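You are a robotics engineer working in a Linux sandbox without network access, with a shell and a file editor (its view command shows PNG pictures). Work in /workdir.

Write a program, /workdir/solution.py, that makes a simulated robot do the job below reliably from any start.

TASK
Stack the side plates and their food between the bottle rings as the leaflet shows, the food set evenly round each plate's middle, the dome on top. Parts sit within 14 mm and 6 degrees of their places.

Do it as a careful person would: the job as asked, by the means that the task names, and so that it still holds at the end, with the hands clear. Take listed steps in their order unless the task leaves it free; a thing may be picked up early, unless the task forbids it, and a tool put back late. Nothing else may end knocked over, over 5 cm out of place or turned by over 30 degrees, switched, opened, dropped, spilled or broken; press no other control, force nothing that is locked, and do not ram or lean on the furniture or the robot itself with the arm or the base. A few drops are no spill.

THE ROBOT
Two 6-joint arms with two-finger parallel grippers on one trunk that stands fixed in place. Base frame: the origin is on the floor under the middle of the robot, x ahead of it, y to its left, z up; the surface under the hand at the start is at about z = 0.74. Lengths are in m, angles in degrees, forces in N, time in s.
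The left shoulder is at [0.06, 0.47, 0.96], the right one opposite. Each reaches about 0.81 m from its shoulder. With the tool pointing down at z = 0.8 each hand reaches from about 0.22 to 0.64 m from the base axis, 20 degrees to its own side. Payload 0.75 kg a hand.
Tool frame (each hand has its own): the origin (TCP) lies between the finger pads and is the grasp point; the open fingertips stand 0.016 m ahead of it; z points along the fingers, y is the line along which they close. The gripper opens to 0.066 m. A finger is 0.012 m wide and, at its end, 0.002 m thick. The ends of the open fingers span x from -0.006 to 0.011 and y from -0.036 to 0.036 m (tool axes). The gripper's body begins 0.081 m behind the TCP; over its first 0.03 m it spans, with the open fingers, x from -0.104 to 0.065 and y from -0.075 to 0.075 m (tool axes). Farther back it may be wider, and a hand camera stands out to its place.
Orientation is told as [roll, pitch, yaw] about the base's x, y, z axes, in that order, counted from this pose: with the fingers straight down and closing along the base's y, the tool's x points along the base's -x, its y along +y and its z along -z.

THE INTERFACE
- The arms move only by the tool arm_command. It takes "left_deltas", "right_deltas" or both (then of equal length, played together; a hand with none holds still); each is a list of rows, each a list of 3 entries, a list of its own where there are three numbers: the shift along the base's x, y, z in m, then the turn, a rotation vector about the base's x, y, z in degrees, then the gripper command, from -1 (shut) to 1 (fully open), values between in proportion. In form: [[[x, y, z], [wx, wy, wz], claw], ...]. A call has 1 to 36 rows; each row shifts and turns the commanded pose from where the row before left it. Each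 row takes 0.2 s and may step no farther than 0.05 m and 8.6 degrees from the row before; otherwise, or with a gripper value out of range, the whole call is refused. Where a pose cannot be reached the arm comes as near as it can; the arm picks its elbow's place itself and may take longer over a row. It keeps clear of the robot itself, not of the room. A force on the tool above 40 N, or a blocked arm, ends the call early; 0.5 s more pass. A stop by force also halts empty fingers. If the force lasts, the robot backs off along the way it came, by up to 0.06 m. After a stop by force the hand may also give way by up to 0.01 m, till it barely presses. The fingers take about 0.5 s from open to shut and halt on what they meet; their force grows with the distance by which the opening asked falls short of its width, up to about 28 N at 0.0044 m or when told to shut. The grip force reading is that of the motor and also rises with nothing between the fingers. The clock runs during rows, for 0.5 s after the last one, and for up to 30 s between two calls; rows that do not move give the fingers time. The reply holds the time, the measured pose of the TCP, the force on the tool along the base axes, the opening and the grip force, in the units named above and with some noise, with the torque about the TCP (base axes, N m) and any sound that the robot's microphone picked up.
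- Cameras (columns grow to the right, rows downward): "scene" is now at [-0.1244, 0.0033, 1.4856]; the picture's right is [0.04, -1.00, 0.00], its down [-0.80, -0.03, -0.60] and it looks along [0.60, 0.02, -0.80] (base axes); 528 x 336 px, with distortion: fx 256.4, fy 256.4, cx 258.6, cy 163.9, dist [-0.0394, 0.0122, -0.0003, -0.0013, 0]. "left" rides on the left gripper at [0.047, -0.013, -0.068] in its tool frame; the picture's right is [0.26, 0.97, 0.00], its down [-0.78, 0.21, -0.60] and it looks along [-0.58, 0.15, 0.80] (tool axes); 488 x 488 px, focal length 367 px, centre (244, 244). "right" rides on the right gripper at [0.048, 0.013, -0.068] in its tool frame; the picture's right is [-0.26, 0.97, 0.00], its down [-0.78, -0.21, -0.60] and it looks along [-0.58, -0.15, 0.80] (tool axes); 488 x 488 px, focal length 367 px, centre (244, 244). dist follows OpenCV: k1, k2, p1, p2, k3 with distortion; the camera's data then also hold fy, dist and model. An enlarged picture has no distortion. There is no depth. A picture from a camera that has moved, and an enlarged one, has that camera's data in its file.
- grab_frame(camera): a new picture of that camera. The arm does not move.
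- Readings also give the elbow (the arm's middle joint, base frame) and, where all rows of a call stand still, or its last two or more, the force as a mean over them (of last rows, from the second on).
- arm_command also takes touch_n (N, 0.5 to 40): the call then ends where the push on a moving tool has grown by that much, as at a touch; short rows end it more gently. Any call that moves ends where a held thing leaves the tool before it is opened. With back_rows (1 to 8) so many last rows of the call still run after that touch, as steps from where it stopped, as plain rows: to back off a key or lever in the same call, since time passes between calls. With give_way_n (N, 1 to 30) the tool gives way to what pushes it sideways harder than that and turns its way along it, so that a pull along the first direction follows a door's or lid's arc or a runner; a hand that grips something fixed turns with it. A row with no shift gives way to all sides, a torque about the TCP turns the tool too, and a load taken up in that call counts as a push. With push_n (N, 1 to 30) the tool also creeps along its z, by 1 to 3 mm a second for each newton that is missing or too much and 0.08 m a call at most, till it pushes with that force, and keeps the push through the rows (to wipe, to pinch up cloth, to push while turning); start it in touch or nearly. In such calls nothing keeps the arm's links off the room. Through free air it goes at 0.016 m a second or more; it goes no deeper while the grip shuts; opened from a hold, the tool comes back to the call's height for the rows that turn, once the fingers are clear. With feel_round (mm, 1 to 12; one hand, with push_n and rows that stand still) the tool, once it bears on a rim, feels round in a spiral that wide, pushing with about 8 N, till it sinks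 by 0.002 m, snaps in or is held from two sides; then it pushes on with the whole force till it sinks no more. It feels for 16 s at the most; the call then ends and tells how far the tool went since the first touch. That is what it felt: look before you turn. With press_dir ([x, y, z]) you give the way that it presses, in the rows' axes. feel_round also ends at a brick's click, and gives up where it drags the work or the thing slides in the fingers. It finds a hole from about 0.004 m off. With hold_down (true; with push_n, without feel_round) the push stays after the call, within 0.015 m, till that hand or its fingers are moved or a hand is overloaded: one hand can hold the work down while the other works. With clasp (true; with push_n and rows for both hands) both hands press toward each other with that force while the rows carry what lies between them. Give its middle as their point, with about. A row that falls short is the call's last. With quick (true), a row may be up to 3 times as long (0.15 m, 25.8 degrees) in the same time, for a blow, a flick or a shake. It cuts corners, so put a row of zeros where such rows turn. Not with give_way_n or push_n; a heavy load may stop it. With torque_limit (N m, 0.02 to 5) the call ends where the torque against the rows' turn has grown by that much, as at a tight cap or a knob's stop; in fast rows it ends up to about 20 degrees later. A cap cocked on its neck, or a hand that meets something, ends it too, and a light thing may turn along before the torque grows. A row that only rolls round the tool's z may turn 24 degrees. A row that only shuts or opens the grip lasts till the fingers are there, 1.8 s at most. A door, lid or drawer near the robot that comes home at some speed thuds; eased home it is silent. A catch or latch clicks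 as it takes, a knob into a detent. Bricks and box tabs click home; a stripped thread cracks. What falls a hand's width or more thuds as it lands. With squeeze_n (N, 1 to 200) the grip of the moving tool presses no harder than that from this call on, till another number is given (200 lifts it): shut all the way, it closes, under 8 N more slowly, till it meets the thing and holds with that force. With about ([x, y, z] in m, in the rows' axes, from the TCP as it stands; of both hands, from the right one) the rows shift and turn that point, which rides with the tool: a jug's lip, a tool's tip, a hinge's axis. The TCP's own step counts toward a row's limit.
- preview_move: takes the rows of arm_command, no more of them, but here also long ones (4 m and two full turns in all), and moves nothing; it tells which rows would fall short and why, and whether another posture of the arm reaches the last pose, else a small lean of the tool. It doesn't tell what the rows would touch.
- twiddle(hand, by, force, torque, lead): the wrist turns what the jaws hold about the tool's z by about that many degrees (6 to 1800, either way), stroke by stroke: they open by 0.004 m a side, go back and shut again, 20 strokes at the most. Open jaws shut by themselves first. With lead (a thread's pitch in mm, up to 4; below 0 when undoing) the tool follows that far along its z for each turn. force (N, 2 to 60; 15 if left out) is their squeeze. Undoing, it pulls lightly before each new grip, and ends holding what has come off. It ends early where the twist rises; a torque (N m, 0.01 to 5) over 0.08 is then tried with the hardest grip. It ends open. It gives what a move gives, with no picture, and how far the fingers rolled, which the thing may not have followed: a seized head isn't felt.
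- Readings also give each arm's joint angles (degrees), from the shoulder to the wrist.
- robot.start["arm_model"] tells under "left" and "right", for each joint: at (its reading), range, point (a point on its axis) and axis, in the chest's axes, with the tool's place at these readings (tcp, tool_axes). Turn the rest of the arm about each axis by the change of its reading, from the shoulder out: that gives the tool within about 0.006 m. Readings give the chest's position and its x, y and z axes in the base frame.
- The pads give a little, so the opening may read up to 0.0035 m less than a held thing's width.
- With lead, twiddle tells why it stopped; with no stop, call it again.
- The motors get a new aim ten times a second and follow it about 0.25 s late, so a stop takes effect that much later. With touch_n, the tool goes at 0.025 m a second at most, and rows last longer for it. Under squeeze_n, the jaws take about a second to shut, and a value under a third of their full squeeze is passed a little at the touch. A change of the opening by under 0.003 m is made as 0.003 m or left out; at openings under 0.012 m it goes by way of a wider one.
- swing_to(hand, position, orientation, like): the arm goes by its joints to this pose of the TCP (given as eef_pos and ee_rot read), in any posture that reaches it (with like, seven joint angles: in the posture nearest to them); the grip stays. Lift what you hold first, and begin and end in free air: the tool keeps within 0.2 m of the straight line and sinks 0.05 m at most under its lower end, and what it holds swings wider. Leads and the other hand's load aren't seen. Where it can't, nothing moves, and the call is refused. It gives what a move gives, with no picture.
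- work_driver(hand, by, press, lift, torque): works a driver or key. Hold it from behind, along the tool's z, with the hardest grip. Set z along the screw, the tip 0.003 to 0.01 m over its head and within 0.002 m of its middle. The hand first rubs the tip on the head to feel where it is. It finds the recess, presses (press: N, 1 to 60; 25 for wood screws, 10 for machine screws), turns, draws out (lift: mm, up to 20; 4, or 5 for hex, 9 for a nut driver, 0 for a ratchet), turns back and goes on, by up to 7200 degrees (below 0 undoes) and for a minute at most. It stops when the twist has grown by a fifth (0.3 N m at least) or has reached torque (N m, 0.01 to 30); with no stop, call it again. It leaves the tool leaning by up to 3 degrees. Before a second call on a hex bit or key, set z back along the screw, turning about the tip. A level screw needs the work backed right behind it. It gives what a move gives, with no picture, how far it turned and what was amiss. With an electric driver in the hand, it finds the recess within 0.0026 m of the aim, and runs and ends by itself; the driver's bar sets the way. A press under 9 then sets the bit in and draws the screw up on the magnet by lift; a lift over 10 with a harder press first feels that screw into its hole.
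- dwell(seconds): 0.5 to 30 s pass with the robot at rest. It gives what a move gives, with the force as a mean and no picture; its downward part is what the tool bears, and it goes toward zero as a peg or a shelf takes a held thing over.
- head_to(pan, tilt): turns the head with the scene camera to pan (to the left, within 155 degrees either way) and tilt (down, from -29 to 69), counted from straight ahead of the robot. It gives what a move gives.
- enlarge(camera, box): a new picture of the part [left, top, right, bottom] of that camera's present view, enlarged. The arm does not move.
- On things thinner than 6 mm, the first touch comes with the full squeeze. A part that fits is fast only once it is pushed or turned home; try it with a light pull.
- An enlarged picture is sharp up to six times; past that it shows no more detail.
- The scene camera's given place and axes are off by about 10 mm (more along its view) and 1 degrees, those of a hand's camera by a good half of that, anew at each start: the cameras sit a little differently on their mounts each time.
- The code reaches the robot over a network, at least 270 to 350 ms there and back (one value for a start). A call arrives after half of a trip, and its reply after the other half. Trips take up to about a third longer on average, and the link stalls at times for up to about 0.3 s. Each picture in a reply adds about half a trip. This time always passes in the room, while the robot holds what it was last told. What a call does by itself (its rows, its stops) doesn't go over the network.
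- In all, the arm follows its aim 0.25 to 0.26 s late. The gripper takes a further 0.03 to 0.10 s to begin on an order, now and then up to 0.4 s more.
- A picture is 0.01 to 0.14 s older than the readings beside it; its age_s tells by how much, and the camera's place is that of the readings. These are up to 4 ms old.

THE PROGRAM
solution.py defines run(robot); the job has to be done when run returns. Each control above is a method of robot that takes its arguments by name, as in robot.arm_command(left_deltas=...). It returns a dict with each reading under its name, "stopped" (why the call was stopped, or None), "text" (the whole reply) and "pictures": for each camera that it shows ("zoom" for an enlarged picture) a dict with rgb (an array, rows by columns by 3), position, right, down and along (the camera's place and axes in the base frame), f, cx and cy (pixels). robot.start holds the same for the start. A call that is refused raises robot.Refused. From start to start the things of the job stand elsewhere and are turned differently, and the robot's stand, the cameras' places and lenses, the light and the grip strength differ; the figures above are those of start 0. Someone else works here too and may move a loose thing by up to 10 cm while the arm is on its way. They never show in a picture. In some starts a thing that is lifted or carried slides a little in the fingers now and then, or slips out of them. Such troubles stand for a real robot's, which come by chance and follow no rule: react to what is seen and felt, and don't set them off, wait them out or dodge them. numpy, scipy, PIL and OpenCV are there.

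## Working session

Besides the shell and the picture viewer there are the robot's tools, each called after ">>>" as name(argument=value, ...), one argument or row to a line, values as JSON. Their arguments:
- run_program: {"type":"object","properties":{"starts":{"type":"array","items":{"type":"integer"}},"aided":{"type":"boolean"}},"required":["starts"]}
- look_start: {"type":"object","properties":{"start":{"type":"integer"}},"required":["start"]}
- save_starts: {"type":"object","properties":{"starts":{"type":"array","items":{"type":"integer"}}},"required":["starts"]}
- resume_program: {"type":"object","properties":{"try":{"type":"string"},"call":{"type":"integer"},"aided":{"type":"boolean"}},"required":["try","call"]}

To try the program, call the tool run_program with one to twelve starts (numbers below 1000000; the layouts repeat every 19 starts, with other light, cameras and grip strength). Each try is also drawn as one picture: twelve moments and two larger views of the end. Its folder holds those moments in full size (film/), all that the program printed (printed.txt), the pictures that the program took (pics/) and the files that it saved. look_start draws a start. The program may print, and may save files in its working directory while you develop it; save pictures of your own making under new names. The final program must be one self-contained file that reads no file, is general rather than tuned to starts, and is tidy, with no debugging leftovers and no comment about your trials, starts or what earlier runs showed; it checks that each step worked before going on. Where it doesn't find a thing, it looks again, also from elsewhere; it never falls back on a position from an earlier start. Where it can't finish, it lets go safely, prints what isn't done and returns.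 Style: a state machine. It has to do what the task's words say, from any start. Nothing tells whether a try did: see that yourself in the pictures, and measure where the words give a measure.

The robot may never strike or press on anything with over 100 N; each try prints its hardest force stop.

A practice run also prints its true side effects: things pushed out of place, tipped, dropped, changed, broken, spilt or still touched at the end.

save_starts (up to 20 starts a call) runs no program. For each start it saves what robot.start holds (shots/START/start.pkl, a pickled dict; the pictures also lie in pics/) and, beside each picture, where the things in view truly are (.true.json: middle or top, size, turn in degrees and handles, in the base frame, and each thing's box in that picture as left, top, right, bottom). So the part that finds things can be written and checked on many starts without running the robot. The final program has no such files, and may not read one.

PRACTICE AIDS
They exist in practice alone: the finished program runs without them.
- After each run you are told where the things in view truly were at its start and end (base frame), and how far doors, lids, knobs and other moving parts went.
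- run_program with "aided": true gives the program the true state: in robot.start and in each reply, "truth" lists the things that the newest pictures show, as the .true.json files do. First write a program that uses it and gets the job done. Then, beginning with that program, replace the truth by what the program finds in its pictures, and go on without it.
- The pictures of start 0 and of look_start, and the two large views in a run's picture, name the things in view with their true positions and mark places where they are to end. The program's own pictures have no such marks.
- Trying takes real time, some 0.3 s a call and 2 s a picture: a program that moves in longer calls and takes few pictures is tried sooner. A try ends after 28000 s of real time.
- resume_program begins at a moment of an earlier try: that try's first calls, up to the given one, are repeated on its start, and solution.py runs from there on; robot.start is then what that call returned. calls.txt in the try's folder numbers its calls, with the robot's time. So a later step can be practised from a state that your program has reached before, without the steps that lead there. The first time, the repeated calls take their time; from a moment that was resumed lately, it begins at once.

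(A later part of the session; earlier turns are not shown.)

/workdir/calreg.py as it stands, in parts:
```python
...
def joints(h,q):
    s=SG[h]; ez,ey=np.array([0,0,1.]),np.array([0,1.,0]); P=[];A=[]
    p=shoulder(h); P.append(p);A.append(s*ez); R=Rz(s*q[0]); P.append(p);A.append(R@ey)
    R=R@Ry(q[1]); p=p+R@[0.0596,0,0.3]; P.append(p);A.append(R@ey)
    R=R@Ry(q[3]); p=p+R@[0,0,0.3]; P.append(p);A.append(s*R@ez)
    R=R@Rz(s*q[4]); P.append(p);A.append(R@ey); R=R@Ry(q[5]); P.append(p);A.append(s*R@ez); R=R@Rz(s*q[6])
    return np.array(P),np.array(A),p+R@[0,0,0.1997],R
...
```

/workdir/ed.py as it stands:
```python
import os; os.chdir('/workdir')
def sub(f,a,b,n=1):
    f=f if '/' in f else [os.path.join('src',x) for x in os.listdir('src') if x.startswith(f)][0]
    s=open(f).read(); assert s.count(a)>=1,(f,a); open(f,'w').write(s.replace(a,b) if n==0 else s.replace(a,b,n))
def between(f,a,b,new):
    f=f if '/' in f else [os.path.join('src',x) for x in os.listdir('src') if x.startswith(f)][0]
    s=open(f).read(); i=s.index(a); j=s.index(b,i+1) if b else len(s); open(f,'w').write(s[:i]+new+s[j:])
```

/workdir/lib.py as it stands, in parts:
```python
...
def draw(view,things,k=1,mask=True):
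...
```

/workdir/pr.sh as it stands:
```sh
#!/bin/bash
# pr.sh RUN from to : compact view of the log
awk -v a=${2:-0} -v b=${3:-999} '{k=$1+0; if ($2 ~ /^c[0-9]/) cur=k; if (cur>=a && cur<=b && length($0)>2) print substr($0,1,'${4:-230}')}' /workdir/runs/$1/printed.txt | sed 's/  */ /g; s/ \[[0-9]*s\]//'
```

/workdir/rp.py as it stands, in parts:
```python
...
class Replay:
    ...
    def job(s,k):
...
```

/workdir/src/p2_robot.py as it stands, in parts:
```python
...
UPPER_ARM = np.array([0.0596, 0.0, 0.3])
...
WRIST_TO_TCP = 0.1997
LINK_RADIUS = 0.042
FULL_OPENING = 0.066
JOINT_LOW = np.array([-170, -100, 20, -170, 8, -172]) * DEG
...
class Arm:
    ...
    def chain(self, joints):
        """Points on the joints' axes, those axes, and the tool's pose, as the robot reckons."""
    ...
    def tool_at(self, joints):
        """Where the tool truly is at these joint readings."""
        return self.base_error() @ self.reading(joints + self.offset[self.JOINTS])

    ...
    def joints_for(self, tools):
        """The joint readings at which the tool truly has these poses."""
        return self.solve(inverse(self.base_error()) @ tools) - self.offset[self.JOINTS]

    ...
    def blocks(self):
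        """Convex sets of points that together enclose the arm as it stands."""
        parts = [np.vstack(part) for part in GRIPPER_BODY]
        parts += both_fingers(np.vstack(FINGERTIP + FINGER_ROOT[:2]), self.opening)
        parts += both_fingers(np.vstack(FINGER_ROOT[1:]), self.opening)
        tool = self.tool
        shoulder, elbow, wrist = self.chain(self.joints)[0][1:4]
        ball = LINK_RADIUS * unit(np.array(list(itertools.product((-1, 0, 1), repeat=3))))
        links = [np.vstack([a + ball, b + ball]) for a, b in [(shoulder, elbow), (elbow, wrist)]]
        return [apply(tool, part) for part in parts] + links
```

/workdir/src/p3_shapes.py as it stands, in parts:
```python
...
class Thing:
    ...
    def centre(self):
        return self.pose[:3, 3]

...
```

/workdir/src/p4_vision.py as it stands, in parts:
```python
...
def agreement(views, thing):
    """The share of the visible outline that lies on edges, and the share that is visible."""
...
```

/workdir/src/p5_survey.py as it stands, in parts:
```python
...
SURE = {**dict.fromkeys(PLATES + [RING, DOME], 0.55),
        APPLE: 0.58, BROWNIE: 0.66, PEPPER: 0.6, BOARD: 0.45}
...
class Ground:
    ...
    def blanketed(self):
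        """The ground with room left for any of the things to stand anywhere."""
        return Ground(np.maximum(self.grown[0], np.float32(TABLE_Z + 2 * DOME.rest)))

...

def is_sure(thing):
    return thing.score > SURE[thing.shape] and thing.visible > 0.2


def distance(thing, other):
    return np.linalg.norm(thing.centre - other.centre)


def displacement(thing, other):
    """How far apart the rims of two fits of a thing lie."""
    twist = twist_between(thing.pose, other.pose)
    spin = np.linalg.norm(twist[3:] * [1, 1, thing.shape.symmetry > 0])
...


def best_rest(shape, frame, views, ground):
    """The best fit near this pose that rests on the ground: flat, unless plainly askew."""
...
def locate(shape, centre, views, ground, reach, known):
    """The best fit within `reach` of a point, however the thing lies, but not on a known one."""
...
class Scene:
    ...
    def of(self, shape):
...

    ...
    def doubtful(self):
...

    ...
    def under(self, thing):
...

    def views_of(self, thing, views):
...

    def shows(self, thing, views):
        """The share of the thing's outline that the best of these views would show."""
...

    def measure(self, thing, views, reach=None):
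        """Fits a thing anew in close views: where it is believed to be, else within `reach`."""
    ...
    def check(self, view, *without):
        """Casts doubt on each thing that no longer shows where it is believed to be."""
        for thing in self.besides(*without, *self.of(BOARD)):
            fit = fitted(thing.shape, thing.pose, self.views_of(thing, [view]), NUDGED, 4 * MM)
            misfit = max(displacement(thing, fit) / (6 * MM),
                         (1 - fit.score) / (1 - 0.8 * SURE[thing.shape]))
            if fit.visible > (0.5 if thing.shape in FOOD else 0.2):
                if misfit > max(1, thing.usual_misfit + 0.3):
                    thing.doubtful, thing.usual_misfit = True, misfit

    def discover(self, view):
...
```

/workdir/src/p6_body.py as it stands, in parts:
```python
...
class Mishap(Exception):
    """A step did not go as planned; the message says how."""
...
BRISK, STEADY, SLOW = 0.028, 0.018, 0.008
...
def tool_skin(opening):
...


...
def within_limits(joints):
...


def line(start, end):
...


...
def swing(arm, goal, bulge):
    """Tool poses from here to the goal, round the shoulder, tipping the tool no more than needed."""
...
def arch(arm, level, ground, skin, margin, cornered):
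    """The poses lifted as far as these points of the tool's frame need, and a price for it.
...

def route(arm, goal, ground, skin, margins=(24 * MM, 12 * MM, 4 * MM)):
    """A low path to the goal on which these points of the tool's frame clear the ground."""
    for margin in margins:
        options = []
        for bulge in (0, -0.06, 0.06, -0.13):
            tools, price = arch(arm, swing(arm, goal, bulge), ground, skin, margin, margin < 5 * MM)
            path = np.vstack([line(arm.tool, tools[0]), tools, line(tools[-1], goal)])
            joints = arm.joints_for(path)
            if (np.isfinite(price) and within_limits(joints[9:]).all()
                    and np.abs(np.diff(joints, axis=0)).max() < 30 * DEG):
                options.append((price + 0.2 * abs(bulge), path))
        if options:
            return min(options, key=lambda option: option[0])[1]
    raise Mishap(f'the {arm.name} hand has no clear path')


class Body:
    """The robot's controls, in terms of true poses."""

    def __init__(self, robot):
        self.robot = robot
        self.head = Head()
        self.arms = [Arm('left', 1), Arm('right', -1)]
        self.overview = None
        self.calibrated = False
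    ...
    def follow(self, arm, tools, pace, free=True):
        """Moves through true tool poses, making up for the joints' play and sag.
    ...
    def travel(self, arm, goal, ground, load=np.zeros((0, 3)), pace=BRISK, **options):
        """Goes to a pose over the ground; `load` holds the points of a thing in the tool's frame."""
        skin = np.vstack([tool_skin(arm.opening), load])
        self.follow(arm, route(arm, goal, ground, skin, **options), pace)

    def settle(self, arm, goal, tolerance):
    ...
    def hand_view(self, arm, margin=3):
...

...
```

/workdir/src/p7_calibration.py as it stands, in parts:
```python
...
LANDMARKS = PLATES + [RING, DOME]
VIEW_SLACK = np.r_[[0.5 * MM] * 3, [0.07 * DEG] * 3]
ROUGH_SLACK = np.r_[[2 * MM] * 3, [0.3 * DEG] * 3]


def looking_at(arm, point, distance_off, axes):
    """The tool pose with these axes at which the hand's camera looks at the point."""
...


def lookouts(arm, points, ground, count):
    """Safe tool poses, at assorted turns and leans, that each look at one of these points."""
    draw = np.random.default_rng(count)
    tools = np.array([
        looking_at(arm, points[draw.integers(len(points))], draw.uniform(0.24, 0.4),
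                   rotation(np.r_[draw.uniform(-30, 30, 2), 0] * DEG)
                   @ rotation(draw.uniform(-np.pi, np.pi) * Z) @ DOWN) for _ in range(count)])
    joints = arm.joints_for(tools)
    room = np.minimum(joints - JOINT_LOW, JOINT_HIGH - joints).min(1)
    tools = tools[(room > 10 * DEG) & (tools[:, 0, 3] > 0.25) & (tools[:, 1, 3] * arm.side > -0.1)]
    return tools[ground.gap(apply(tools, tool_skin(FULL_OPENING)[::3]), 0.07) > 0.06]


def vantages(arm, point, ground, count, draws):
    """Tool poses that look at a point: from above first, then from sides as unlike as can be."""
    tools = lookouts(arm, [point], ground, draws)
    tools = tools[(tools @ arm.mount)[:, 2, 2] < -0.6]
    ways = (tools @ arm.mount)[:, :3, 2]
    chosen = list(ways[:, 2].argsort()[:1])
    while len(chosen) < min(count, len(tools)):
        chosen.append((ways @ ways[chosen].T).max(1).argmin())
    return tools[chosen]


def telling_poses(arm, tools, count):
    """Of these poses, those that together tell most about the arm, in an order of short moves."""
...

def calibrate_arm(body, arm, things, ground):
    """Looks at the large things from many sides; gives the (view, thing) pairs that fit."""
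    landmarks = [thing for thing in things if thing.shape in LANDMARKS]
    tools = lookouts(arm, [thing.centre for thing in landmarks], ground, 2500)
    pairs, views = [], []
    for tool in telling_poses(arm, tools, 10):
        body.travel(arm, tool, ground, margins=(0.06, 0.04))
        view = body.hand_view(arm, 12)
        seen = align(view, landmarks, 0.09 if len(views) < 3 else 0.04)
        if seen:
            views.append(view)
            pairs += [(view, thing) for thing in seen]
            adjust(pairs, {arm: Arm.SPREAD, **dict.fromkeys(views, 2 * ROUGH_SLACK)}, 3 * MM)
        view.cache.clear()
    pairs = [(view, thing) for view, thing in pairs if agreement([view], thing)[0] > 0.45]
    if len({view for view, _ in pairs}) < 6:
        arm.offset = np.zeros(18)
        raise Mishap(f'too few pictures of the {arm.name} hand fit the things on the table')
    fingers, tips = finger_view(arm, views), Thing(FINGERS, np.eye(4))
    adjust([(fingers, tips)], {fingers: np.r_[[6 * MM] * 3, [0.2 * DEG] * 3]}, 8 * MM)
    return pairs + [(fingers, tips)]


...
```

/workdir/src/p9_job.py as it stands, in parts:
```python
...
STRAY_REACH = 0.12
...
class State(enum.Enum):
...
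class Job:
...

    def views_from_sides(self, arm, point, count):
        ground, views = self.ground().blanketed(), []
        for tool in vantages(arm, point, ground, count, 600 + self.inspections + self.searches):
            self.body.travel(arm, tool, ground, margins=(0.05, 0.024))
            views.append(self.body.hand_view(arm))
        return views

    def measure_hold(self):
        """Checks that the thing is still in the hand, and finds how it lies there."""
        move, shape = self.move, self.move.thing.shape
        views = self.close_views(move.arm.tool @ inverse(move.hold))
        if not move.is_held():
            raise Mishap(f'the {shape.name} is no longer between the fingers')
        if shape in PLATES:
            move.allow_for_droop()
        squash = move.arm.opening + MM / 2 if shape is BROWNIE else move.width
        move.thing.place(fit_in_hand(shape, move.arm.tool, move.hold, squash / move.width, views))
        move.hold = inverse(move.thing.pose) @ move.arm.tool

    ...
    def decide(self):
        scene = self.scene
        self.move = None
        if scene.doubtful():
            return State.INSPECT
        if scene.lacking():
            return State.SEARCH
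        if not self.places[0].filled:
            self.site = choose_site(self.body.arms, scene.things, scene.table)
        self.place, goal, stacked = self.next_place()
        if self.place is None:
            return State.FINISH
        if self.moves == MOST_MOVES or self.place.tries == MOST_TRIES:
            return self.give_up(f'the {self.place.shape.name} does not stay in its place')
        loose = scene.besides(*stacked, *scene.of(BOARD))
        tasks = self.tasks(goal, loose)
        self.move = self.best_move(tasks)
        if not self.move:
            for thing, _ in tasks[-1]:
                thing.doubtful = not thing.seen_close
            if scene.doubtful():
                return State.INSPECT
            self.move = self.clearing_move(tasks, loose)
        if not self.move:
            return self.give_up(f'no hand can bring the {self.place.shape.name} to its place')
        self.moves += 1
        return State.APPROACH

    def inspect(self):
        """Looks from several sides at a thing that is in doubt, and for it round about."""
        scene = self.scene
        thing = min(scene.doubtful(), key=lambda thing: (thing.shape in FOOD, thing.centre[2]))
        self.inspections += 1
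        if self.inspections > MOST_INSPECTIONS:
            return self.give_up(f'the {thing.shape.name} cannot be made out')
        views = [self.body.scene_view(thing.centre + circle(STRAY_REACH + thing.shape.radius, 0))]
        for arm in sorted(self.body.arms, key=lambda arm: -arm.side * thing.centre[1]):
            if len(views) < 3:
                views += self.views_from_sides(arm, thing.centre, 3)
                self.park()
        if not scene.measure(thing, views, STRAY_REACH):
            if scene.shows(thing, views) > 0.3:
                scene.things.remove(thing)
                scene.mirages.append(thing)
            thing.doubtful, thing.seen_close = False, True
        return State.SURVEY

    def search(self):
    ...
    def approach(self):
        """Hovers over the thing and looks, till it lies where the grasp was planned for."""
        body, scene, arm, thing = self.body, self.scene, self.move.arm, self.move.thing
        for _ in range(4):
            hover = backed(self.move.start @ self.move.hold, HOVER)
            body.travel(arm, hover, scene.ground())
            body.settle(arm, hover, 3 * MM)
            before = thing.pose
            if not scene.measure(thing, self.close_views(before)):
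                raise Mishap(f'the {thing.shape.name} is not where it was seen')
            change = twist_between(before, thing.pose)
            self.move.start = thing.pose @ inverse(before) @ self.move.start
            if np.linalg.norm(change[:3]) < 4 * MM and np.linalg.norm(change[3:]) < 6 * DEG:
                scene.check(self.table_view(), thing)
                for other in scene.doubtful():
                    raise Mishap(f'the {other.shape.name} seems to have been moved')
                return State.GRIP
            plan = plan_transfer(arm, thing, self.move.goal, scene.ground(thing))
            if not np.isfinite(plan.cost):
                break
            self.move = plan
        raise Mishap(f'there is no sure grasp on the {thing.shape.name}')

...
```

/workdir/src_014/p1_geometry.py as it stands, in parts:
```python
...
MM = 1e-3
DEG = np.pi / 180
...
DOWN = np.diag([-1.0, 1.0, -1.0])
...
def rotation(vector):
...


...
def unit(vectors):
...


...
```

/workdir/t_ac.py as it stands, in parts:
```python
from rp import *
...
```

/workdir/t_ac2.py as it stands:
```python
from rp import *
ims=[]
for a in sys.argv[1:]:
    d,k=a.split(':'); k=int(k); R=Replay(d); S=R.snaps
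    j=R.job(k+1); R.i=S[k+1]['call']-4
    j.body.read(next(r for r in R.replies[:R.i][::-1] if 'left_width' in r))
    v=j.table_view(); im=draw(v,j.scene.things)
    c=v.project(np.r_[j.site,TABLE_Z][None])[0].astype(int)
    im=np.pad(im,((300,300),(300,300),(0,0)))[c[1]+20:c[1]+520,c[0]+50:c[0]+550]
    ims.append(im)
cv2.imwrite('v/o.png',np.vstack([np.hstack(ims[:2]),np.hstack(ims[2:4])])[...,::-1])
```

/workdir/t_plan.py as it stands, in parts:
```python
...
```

View /workdir/v/o.png

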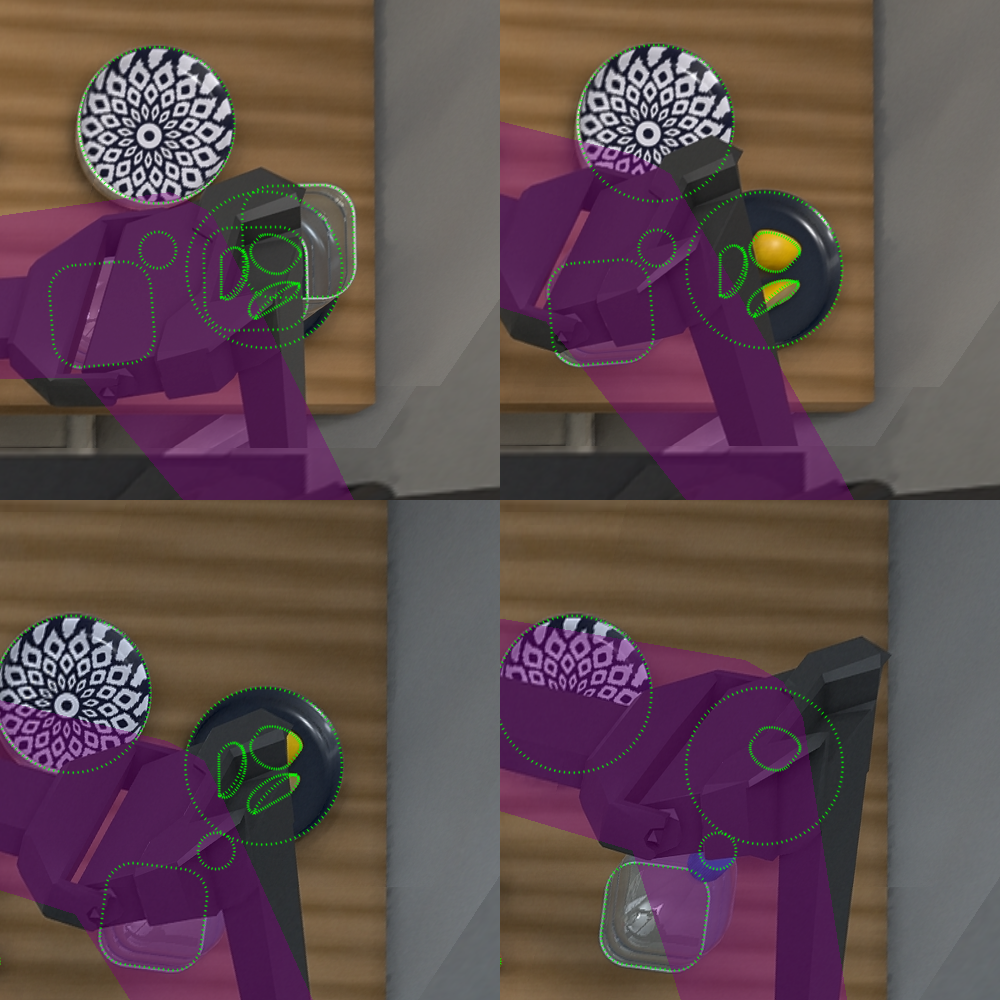

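```bash
cd /workdir && python3 - <<'E'
from ed import *
sub('p2','''        shoulder, elbow, wrist = self.chain(self.joints)[0][1:4]
        ball = LINK_RADIUS * unit(np.array(list(itertools.product((-1, 0, 1), repeat=3))))
        links = [np.vstack([a + ball, b + ball]) for a, b in [(shoulder, elbow), (elbow, wrist)]]
''','''        shoulder, elbow, wrist = self.chain(self.joints)[0][1:4]
        crook = shoulder + rotation(self.joints[0] * Z) @ rotation(self.joints[1] * Y) @ (UPPER_ARM * Z)
        ball = LINK_RADIUS * unit(np.array(list(itertools.product((-1, 0, 1), repeat=3))))
        links = [np.vstack([a + ball, b + ball])
                 for a, b in [(shoulder, crook), (crook, elbow), (elbow, wrist)]]
''')
E
python3 t_ac2.py 015_start8:83 015_start8:44 015_start12:216 015_start12:19
```

```text
(no output)
```

View /workdir/v/o.png

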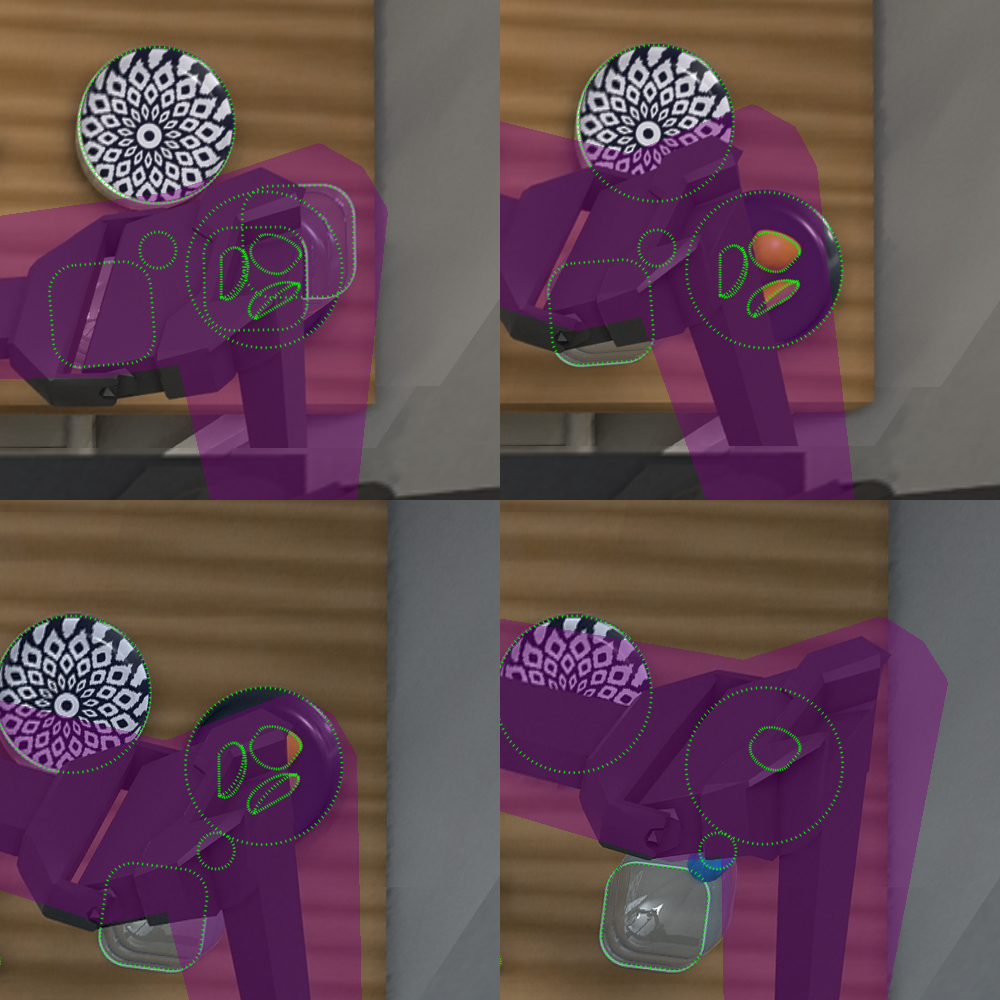

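```bash
cd /workdir && python3 - <<'E'
from ed import *
sub('p2','''        ball = LINK_RADIUS * unit(np.array(list(itertools.product((-1, 0, 1), repeat=3))))
        links = [np.vstack([a + ball, b + ball])
                 for a, b in [(shoulder, crook), (crook, elbow), (elbow, wrist)]]
''','''        ball = unit(np.array(list(itertools.product((-1, 0, 1), repeat=3))))
        links = [np.vstack([start + radius * ball, end + radius * ball]) for start, end, radius
                 in [(shoulder, crook, 0.035), (crook, elbow, 0.04), (elbow, wrist, 0.06)]]
''')
sub('p2','LINK_RADIUS = 0.042\n','')
E
(python3 t_ac.py 015_start8 015_start9 > v/a1.txt &  python3 t_ac.py 015_start12 015_start13 015_start6 > v/a2.txt; wait); cat v/a1.txt v/a2.txt
```

```text
015_start8 132 brownie ['pale  s0.72 v0.29 d7']
015_start8 139 brownie ['pale  s0.73 v0.28 d7']
015_start8 209 brownie ['pale  s0.80 v0.32 d8']
```

```bash
cd /workdir && for s in 8 9 12 13 6; do echo == $s; ./pr.sh 015_start$s 0 260 200 | grep inspect | grep -n -E "appl" | head -14; done
```

```text
== 8
2: 30 c176 inspect appl(-5 -0 -0 y-0 t0/0) -> appl(-5 -2 -0 y-1 t0/0) s0.89
3: 41 c224 inspect appl(-8 -3 0 y-1 t0/0) -> appl(-5 -2 -0 y-1 t0/0) s0.86
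4: 48 c254 inspect appl(-5 -2 -0 y-1 t0/0) -> appl(-5 -2 -0 y-1 t0/0) s0.84
5: 59 c308 inspect appl(-4 -1 -1 y-1 t0/0) -> appl(-5 -1 -1 y-0 t0/0) s0.88
10: 90 c435 inspect appl(-8 -3 -0 y-1 t0/0) -> appl(-6 -3 -0 y0 t0/0) s0.89
11:101 c484 inspect appl(-6 -2 -0 y0 t0/0) -> appl(-21 20 -1 y1 t0/0) s0.76
13:115 c550 inspect appl(-21 20 -1 y1 t0/0) -> appl(-6 -3 -0 y0 t0/0) s0.89
18:150 c704 inspect appl(-5 -2 -0 y-1 t0/0) -> appl(-38 5 -0 y-32 t0/0) s0.85
22:178 c829 inspect appl(-38 5 -0 y-32 t0/0) -> appl(-4 -2 -0 y-1 t0/0) s0.87
23:181 c842 inspect appl(-6 -2 -0 y0 t0/0) -> appl(-6 -1 -0 y-1 t0/0) s0.89
24:192 c894 inspect appl(-4 -2 -0 y-1 t0/0) -> appl(-4 -2 -0 y-1 t0/0) s0.53
29:219 c1011 inspect appl(-6 -1 -0 y-1 t0/0) -> appl(-6 -1 -0 y-1 t0/0) s0.51
30:222 c1023 inspect appl(-4 -2 -0 y-1 t0/0) -> appl(-4 -2 -0 y-1 t0/0) s0.57
33:239 c1099 inspect appl(-5 -1 -1 y-0 t0/0) -> appl(4 22 -1 y-5 t0/0) s0.80
== 9
2: 30 c181 inspect appl(0 -0 -0 y-0 t0/0) -> appl(-0 -0 0 y-1 t0/0) s0.87
3: 49 c267 inspect appl(-1 1 -0 y-1 t0/0) -> appl(-1 1 0 y-1 t0/0) s0.90
4: 52 c279 inspect appl(-2 1 0 y0 t0/0) -> appl(-2 -0 0 y-0 t0/0) s0.92
5: 63 c327 inspect appl(-0 -0 0 y-1 t0/0) -> appl(-1 -0 -0 y-1 t0/0) s0.81
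6: 66 c339 inspect appl(-1 1 0 y-1 t0/0) -> appl(-1 0 -0 y-1 t0/0) s0.89
8: 80 c402 inspect appl(-1 -0 -0 y-1 t0/0) -> appl(-1 0 0 y-1 t0/0) s0.89
11: 97 c477 inspect appl(-2 -0 0 y-0 t0/0) -> appl(-2 0 0 y-1 t0/0) s0.91
13:111 c543 inspect appl(-2 0 0 y-1 t0/0) -> appl(37 20 -5 y-4 t114/0) s0.80
14:122 c596 inspect appl(37 20 -5 y-4 t114/0) -> appl(-2 0 1 y-0 t0/0) s0.92
15:125 c609 inspect appl(-1 1 -1 y-1 t0/0) -> appl(-2 2 0 y-0 t0/0) s0.88
16:128 c622 inspect appl(-1 0 0 y-1 t0/0) -> appl(-1 0 0 y-1 t0/0) s0.90
17:139 c674 inspect appl(-2 0 1 y-0 t0/0) -> appl(-44 12 1 y-119 t13/0) s0.67
19:161 c776 inspect appl(-44 12 1 y-119 t13/0) -> appl(-1 -1 0 y0 t0/0) s0.95
23:197 c946 inspect appl(-1 1 -0 y-1 t0/0) -> appl(30 25 -5 y174 t125/0) s0.75
== 12
2: 26 c161 inspect appl(1 -3 -0 y-2 t0/0) -> appl(2 -3 -0 y-1 t0/0) s0.89
3: 36 c207 inspect appl(13 -13 0 y1 t2/0) -> appl(2 -0 -1 y0 t0/0) s0.84
6: 65 c340 inspect appl(2 -4 -1 y-0 t0/0) -> appl(2 -4 -0 y-0 t0/0) s0.84
7: 84 c425 inspect appl(1 -4 -0 y-0 t0/0) -> appl(2 -4 -0 y-2 t0/0) s0.90
9: 98 c490 inspect appl(2 -4 -0 y-2 t0/0) -> appl(-23 -19 -6 y-21 t118/0) s0.75
10:109 c540 inspect appl(2 -4 -0 y-0 t0/0) -> appl(2 -3 -1 y0 t0/0) s0.90
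12:123 c603 inspect appl(-23 -19 -6 y-21 t118/0) -> appl(1 -3 -0 y-1 t0/0) s0.89
14:133 c645 inspect appl(2 -3 -1 y0 t0/0) -> appl(2 -4 -0 y-0 t0/0) s0.87
15:136 c659 inspect appl(1 -3 -0 y-1 t0/0) -> appl(2 -4 -0 y-1 t0/0) s0.89
16:147 c711 inspect appl(2 -3 -1 y-2 t0/0) -> appl(2 -2 -1 y-0 t0/0) s0.84
17:150 c725 inspect appl(2 -4 -0 y-0 t0/0) -> appl(2 -4 -1 y-0 t0/0) s0.92
20:167 c803 inspect appl(2 -2 -1 y-0 t0/0) -> appl(36 20 -6 y173 t132/0) s0.72
21:186 c898 inspect appl(36 20 -6 y173 t132/0) -> appl(2 -5 -1 y-1 t0/0) s0.86
22:189 c911 inspect appl(2 -4 -0 y-1 t0/0) -> appl(1 -2 -0 y-1 t0/0) s0.88
== 13
1: 18 c126 inspect appl(-1 -39 7 y-17 t1/17) -> appl(1 -6 -0 y0 t19/17) s0.88
4: 87 c440 inspect appl(1 -5 -0 y-2 t0/0) -> appl(-12 19 -1 y1 t0/0) s0.77
5: 90 c454 inspect appl(0 -5 0 y-1 t0/0) -> appl(0 -5 0 y-1 t0/0) s0.40
7:112 c555 inspect appl(-12 19 -1 y1 t0/0) -> appl(1 -5 -0 y-1 t0/0) s0.90
8:115 c568 inspect appl(-1 -5 -0 y-1 t0/0) -> appl(-1 -6 0 y-1 t0/0) s0.88
9:126 c616 inspect appl(-1 -6 0 y-1 t0/0) -> appl(-0 -5 0 y-1 t0/0) s0.90
10:145 c706 inspect appl(0 -5 0 y-1 t0/0) -> appl(-27 -6 -5 y146 t125/0) s0.84
11:148 c719 inspect appl(-0 -5 0 y-1 t0/0) -> appl(-45 11 -1 y-136 t0/0) s0.63
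14:165 c795 inspect appl(-45 11 -1 y-136 t0/0) -> appl(15 22 -5 y-175 t125/0) s0.63
15:168 c808 inspect appl(1 -5 -0 y-1 t0/0) -> appl(-41 12 -1 y-144 t17/0) s0.59
17:182 c873 inspect appl(15 22 -5 y-175 t125/0) -> appl(-1 -6 0 y0 t0/0) s0.89
19:196 c933 inspect appl(-27 -6 -5 y146 t125/0) -> appl(1 -4 -0 y-1 t0/0) s0.89
20:199 c946 inspect appl(-41 12 -1 y-144 t17/0) -> appl(1 -5 0 y-1 t0/0) s0.84
25:238 c1120 inspect appl(1 -5 -0 y-1 t0/0) -> appl(-20 -8 -5 y-42 t124/0) s0.84
== 6
2: 33 c188 inspect appl(-2 -1 0 y-0 t0/0) -> appl(-1 -1 -0 y-1 t0/0) s0.85
4: 51 c263 inspect appl(-3 1 -0 y-1 t0/0) -> appl(-2 -0 0 y-1 t0/0) s0.89
5: 54 c278 inspect appl(-1 -1 -0 y-1 t0/0) -> appl(-0 -1 -0 y-1 t0/0) s0.81
6: 61 c305 inspect appl(-2 -0 -0 y-0 t0/0) -> appl(-1 -0 -0 y-0 t0/0) s0.90
7: 64 c318 inspect appl(-2 -0 0 y-1 t0/0) -> appl(-2 -0 -0 y-1 t0/0) s0.91
9: 86 c416 inspect appl(-0 -1 -0 y-1 t0/0) -> appl(-0 -0 -0 y-0 t0/0) s0.92
16:139 c647 inspect appl(-1 -0 -0 y-1 t0/0) -> appl(-1 -0 -0 y-1 t0/0) s0.57
19:156 c723 inspect appl(-0 -0 -0 y-0 t0/0) -> appl(-26 1 -0 y-30 t0/0) s0.85
20:159 c736 inspect appl(-2 -1 0 y1 t0/0) -> appl(17 24 -5 y-179 t125/0) s0.68
25:198 c908 inspect appl(-1 -0 -0 y-1 t0/0) -> appl(-1 0 -0 y-0 t0/0) s0.89
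26:209 c952 inspect appl(17 24 -5 y-179 t125/0) -> appl(-2 -1 0 y-2 t0/0) s0.90
27:212 c966 inspect appl(-26 1 -0 y-30 t0/0) -> appl(-0 -0 0 y-0 t0/0) s0.83
29:226 c1027 inspect appl(-0 -0 0 y-0 t0/0) -> appl(1 -0 -0 y-0 t0/0) s0.90
31:240 c1089 inspect appl(1 -0 -0 y-0 t0/0) -> appl(1 -0 -0 y-0 t0/0) s0.54
```

```bash
cd /workdir && cat > t_in2.py <<'E'
from rp import *
for a in sys.argv[1:]:
    d,ks=a.split(':'); R=Replay(d)
    for k in map(int,ks.split(',')):
        j=R.job(k); sc=j.scene
        t=min(sc.doubtful(), key=lambda thing: (thing.shape in FOOD, thing.centre[2]))
        old=sc.measure
        def m(thing,views,reach=None):
            V=sc.views_of(thing,views); g=sc.under(thing)
            f=best_rest(thing.shape,thing.pose,V,g); l=locate(thing.shape,thing.centre,V,g,reach,[o for o in sc.of(thing.shape) if o is not thing])
            print(d,k,thing.shape.name,'shows',[round(agreement([v],thing)[1],2) for v in V],'here s%.2f v%.2f d%.0f'%(f.score,f.visible,displacement(f,thing)/MM),'located s%.2f v%.2f d%.0f'%(l.score,l.visible,distance(l,thing)/MM),[round(agreement([v],l)[1],2) for v in V],flush=True)
            return True
        sc.measure=m; j.inspect()
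E
(python3 t_in2.py 015_start8:101,150,192,219,239 015_start9:111,139,197 > v/a1.txt &  python3 t_in2.py 015_start12:98,167 015_start13:87,90,145,168 015_start6:139,156 > v/a2.txt; wait); cat v/a1.txt v/a2.txt
```

```text
015_start8 101 apple piece shows [0.0, 0.0, 0.0, 0.0] here s0.00 v0.00 d0 located s0.76 v0.30 d78 [0.15, 0.0, 0.3, 0.3]
015_start8 150 apple piece shows [0.0, 0.0, 0.0, 0.0] here s0.00 v0.00 d0 located s0.85 v0.26 d71 [0.26, 0.0, 0.0, 0.25]
015_start8 192 apple piece shows [0.0, 0.0, 0.0, 0.0] here s0.00 v0.00 d0 located s0.53 v0.46 d37 [0.28, 0.0, 0.46, 0.4]
015_start8 219 apple piece shows [0.0, 0.0, 0.0, 0.0] here s0.00 v0.00 d0 located s0.51 v1.00 d158 [1.0, 1.0, 0.77, 1.0]
015_start8 239 apple piece shows [0.0, 0.0, 0.0, 0.0] here s0.00 v0.00 d0 located s0.80 v0.29 d77 [0.11, 0.0, 0.27, 0.29]
015_start9 111 apple piece shows [0.0, 0.0, 0.0, 0.0] here s0.00 v0.00 d0 located s0.80 v0.38 d66 [0.17, 0.0, 0.38, 0.0]
015_start9 139 apple piece shows [0.0, 0.0, 0.0, 0.0] here s0.00 v0.00 d1 located s0.67 v0.32 d94 [0.15, 0.0, 0.32, 0.29]
015_start9 197 apple piece shows [0.0, 0.0, 0.0, 0.0] here s0.00 v0.00 d0 located s0.75 v0.34 d86 [0.21, 0.0, 0.15, 0.34]
015_start12 98 apple piece shows [0.0, 0.0, 0.0, 0.0] here s0.00 v0.00 d0 located s0.75 v0.43 d74 [0.27, 0.0, 0.0, 0.43]
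015_start12 167 apple piece shows [0.0, 0.0, 0.0, 0.0] here s0.00 v0.00 d0 located s0.72 v0.43 d91 [0.32, 0.0, 0.0, 0.43]
015_start13 87 apple piece shows [0.0, 0.0, 0.0, 0.0] here s0.00 v0.00 d0 located s0.77 v0.32 d71 [0.25, 0.0, 0.32, 0.32]
015_start13 90 apple piece shows [0.0, 0.0, 0.0, 0.0] here s0.00 v0.00 d1 located s0.40 v1.00 d141 [1.0, 0.65, 1.0, 0.55]
015_start13 145 apple piece shows [0.0, 0.0, 0.0, 0.0] here s0.00 v0.00 d1 located s0.84 v0.28 d72 [0.28, 0.0, 0.27, 0.0]
015_start13 168 apple piece shows [0.0, 0.0, 0.0, 0.0] here s0.00 v0.00 d18 located s0.59 v0.38 d64 [0.26, 0.0, 0.38, 0.08]
015_start6 139 apple piece shows [0.0, 0.0, 0.0, 0.0] here s0.00 v0.00 d0 located s0.57 v0.30 d54 [0.2, 0.0, 0.28, 0.3]
015_start6 156 apple piece shows [0.0, 0.0, 0.0, 0.0] here s0.00 v0.00 d0 located s0.85 v0.30 d70 [0.3, 0.0, 0.0, 0.27]
```

```bash
cd /workdir && python3 - <<'E'
from ed import *
# route: joint-space fallback, tour
between('p6','def route(','class Body','''def route(arm, goal, ground, skin, margins=(24 * MM, 12 * MM, 4 * MM)):
    """A low path to the goal on which these points of the tool's frame clear the ground."""
    if not within_limits(arm.joints_for(goal)):
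        return None
    ways = [(0.2 * abs(bulge), swing(arm, goal, bulge)) for bulge in (0, -0.06, 0.06, -0.13)]
    by_joints = np.linspace(arm.joints, arm.joints_for(goal), 41)
    ways.append((0.3, np.array([arm.tool_at(joints) for joints in by_joints])))
    for margin in margins:
        options = []
        for surcharge, way in ways:
            tools, price = arch(arm, way, ground, skin, margin, margin < 5 * MM)
            path = np.vstack([line(arm.tool, tools[0]), tools, line(tools[-1], goal)])
            joints = arm.joints_for(path)
            if (np.isfinite(price) and within_limits(joints[9:]).all()
                    and np.abs(np.diff(joints, axis=0)).max() < 30 * DEG):
                options.append((price + surcharge, path))
        if options:
            return min(options, key=lambda option: option[0])[1]
    return None


''')
sub('p6','''        skin = np.vstack([tool_skin(arm.opening), load])
        self.follow(arm, route(arm, goal, ground, skin, **options), pace)
''','''        path = route(arm, goal, ground, np.vstack([tool_skin(arm.opening), load]), **options)
        if path is None:
            raise Mishap(f'the {arm.name} hand has no clear path')
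        self.follow(arm, path, pace)

    def tour(self, arm, tools, ground, **options):
        """The hand camera's views from those of these poses to which a wide path leads."""
        for tool in tools:
            path = route(arm, tool, ground, tool_skin(arm.opening), (0.06, 0.035))
            if path is not None:
                self.follow(arm, path, BRISK)
                yield self.hand_view(arm, **options)
''')
sub('p7','''def calibrate_arm(body, arm, things, ground):
    """Looks at the large things from many sides; gives the (view, thing) pairs that fit."""
    landmarks = [thing for thing in things if thing.shape in LANDMARKS]
    tools = lookouts(arm, [thing.centre for thing in landmarks], ground, 2500)
    pairs, views = [], []
    for tool in telling_poses(arm, tools, 10):
        body.travel(arm, tool, ground, margins=(0.06, 0.04))
        view = body.hand_view(arm, 12)
''','''def calibrate_arm(body, arm, landmarks, ground):
    """Looks at the large things from many sides; gives the (view, thing) pairs that fit."""
    tools = lookouts(arm, [thing.centre for thing in landmarks], ground, 2500)
    pairs, views = [], []
    for view in body.tour(arm, telling_poses(arm, tools, 11), ground, margin=12):
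''')
sub('p7','''    draw = np.random.default_rng(count)
    tools = np.array([
        looking_at(arm, points[draw.integers(len(points))], draw.uniform(0.24, 0.4),
                   rotation(np.r_[draw.uniform(-30, 30, 2), 0] * DEG)
                   @ rotation(draw.uniform(-np.pi, np.pi) * Z) @ DOWN) for _ in range(count)])
''','''    tools = np.array([
        looking_at(arm, points[DRAW.integers(len(points))], DRAW.uniform(0.24, 0.4),
                   rotation(np.r_[DRAW.uniform(-30, 30, 2), 0] * DEG)
                   @ rotation(DRAW.uniform(-np.pi, np.pi) * Z) @ DOWN) for _ in range(count)])
''')
sub('p7','''ROUGH_SLACK = np.r_[[2 * MM] * 3, [0.3 * DEG] * 3]
''','''ROUGH_SLACK = np.r_[[2 * MM] * 3, [0.3 * DEG] * 3]
DRAW = np.random.default_rng(0)
''')
sub('p7','''def vantages(arm, point, ground, count, draws):''','''def vantages(arm, point, ground, count):''')
sub('p7','''lookouts(arm, [point], ground, draws)''','''lookouts(arm, [point], ground, 600)''')
between('p9','    def views_from_sides','    def measure_hold','''    def views_from_sides(self, arm, point, count):
        ground = self.ground().blanketed()
        return list(self.body.tour(arm, vantages(arm, point, ground, count), ground))

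''')
# visibility rules
sub('p5','''def is_sure(thing):
    return thing.score > SURE[thing.shape] and thing.visible > 0.2
''','''def enough_shows(shape, share):
    return share > (0.5 if shape in FOOD else 0.25)


def is_sure(thing):
    return thing.score > SURE[thing.shape] and enough_shows(thing.shape, thing.visible)
''')
sub('p5','''            if fit.visible > (0.5 if thing.shape in FOOD else 0.2):
                if misfit > max(1, thing.usual_misfit + 0.3):
                    thing.doubtful, thing.usual_misfit = True, misfit
''','''            if enough_shows(thing.shape, fit.visible) and misfit > max(1, thing.usual_misfit + 0.3):
                thing.doubtful, thing.usual_misfit = True, misfit
''')
sub('p9','''        if not scene.measure(thing, views, STRAY_REACH):
            if scene.shows(thing, views) > 0.3:
                scene.things.remove(thing)
                scene.mirages.append(thing)
            thing.doubtful, thing.seen_close = False, True
        return State.SURVEY
''','''        if not enough_shows(thing.shape, scene.shows(thing, views)):
            thing.doubtful, thing.seen_close = False, True
        elif not scene.measure(thing, views, STRAY_REACH):
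            scene.things.remove(thing)
            scene.mirages.append(thing)
        return State.SURVEY
''')
sub('p9','''                for other in scene.doubtful():
                    raise Mishap(f'the {other.shape.name} seems to have been moved')
                return State.GRIP
''','''                if scene.doubtful():
                    self.move = None
                return State.GRIP if self.move else State.SURVEY
''')
E
grep -n "is_toppled\|topples" src/p*.py; sed -n 1,60p t_plan2.py
```

```text
src/p3_shapes.py:32:    `topples` are the turns to the other ways in which it can lie. It is clear below `opaque`.
src/p3_shapes.py:39:    topples: tuple = ()
src/p5_survey.py:131:                for topple in (0 * X, *shape.topples) for yaw in turns_of(shape, 12 * DEG)]
src/p5_survey.py:140:    ups = [frame[:3, :3] @ rotation(topple)[2] for topple in (0 * X, *shape.topples)]
src/p5_survey.py:145:def is_toppled(thing):
src/p5_survey.py:191:        thing.merit = (thing.score * min(1, 0.5 + thing.visible) - 0.05 * is_toppled(thing)
src/p9_job.py:129:            thing.doubtful = not is_sure(thing) or is_toppled(thing)
from t_plan import *
class FB: pass
def sim(s,verbose=False):
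    job=Job.__new__(Job); b=job.body=FB(); b.arms=[Arm('left',1),Arm('right',-1)]
    rest=lambda a:a.solve(pose([.29,.36*a.side,1.16],DOWN))
    for a in b.arms: a.joints=rest(a)
    job.scene=Scene(); job.scene.things=T=true_things(full_truth(s)); job.scene.table=table_for(T,s)
    job.places=leaflet(); job.site=None; job.move=None; job.holding=False; job.place=None; job.moves=job.inspections=job.searches=job.mishaps=0; job.trouble=None
    out=[]; t0=time.time()
    while job.decide() is State.APPROACH:
        m=job.move; a=m.arm; g=m.start@m.hold; tag=''
        try:
            route(a,backed(g,HOVER),job.scene.ground(),tool_skin(.066)); a.joints=a.joints_for(raised(g,.03)); job.holding=True; a.opening=m.width
            c,tool,op=job.release_plan(m.goal); p=route(a,raised(tool,.035),job.ground(),np.vstack([tool_skin(a.opening),m.load()]))
            a.joints=a.joints_for(backed(tool,HOVER)); job.holding=False; m.thing.place(tool@inverse(m.hold)); a.opening=.066
            route(a,a.reading(rest(a)),job.ground().blanketed(),tool_skin(.066),(0.05, 0.024, 0.012, 0.004))
        except Mishap as e: tag='!!L%d'%e.__traceback__.tb_lineno+str(e)+str((m.start@m.hold)[:3].round(2))+str(a.joints/DEG); m.thing.place(m.goal); job.holding=False
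        a.joints=rest(a)
        out.append('%s%s%s%.0f%s'%(m.thing.shape.name[:2] if m.thing.shape is not RING else 'ri',a.name[0].upper(),'>' if np.linalg.norm(m.goal[:2,3]-job.site)>.06 else '=',m.cost,tag))
    print(s,job.site.round(2),'%.0fs'%(time.time()-t0),len(out),' '.join(out),job.trouble,flush=True)
if __name__=='__main__':
  for s in (range(int(sys.argv[1]),19,2) if len(sys.argv)<3 else map(int,sys.argv[1:])): sim(s)
```

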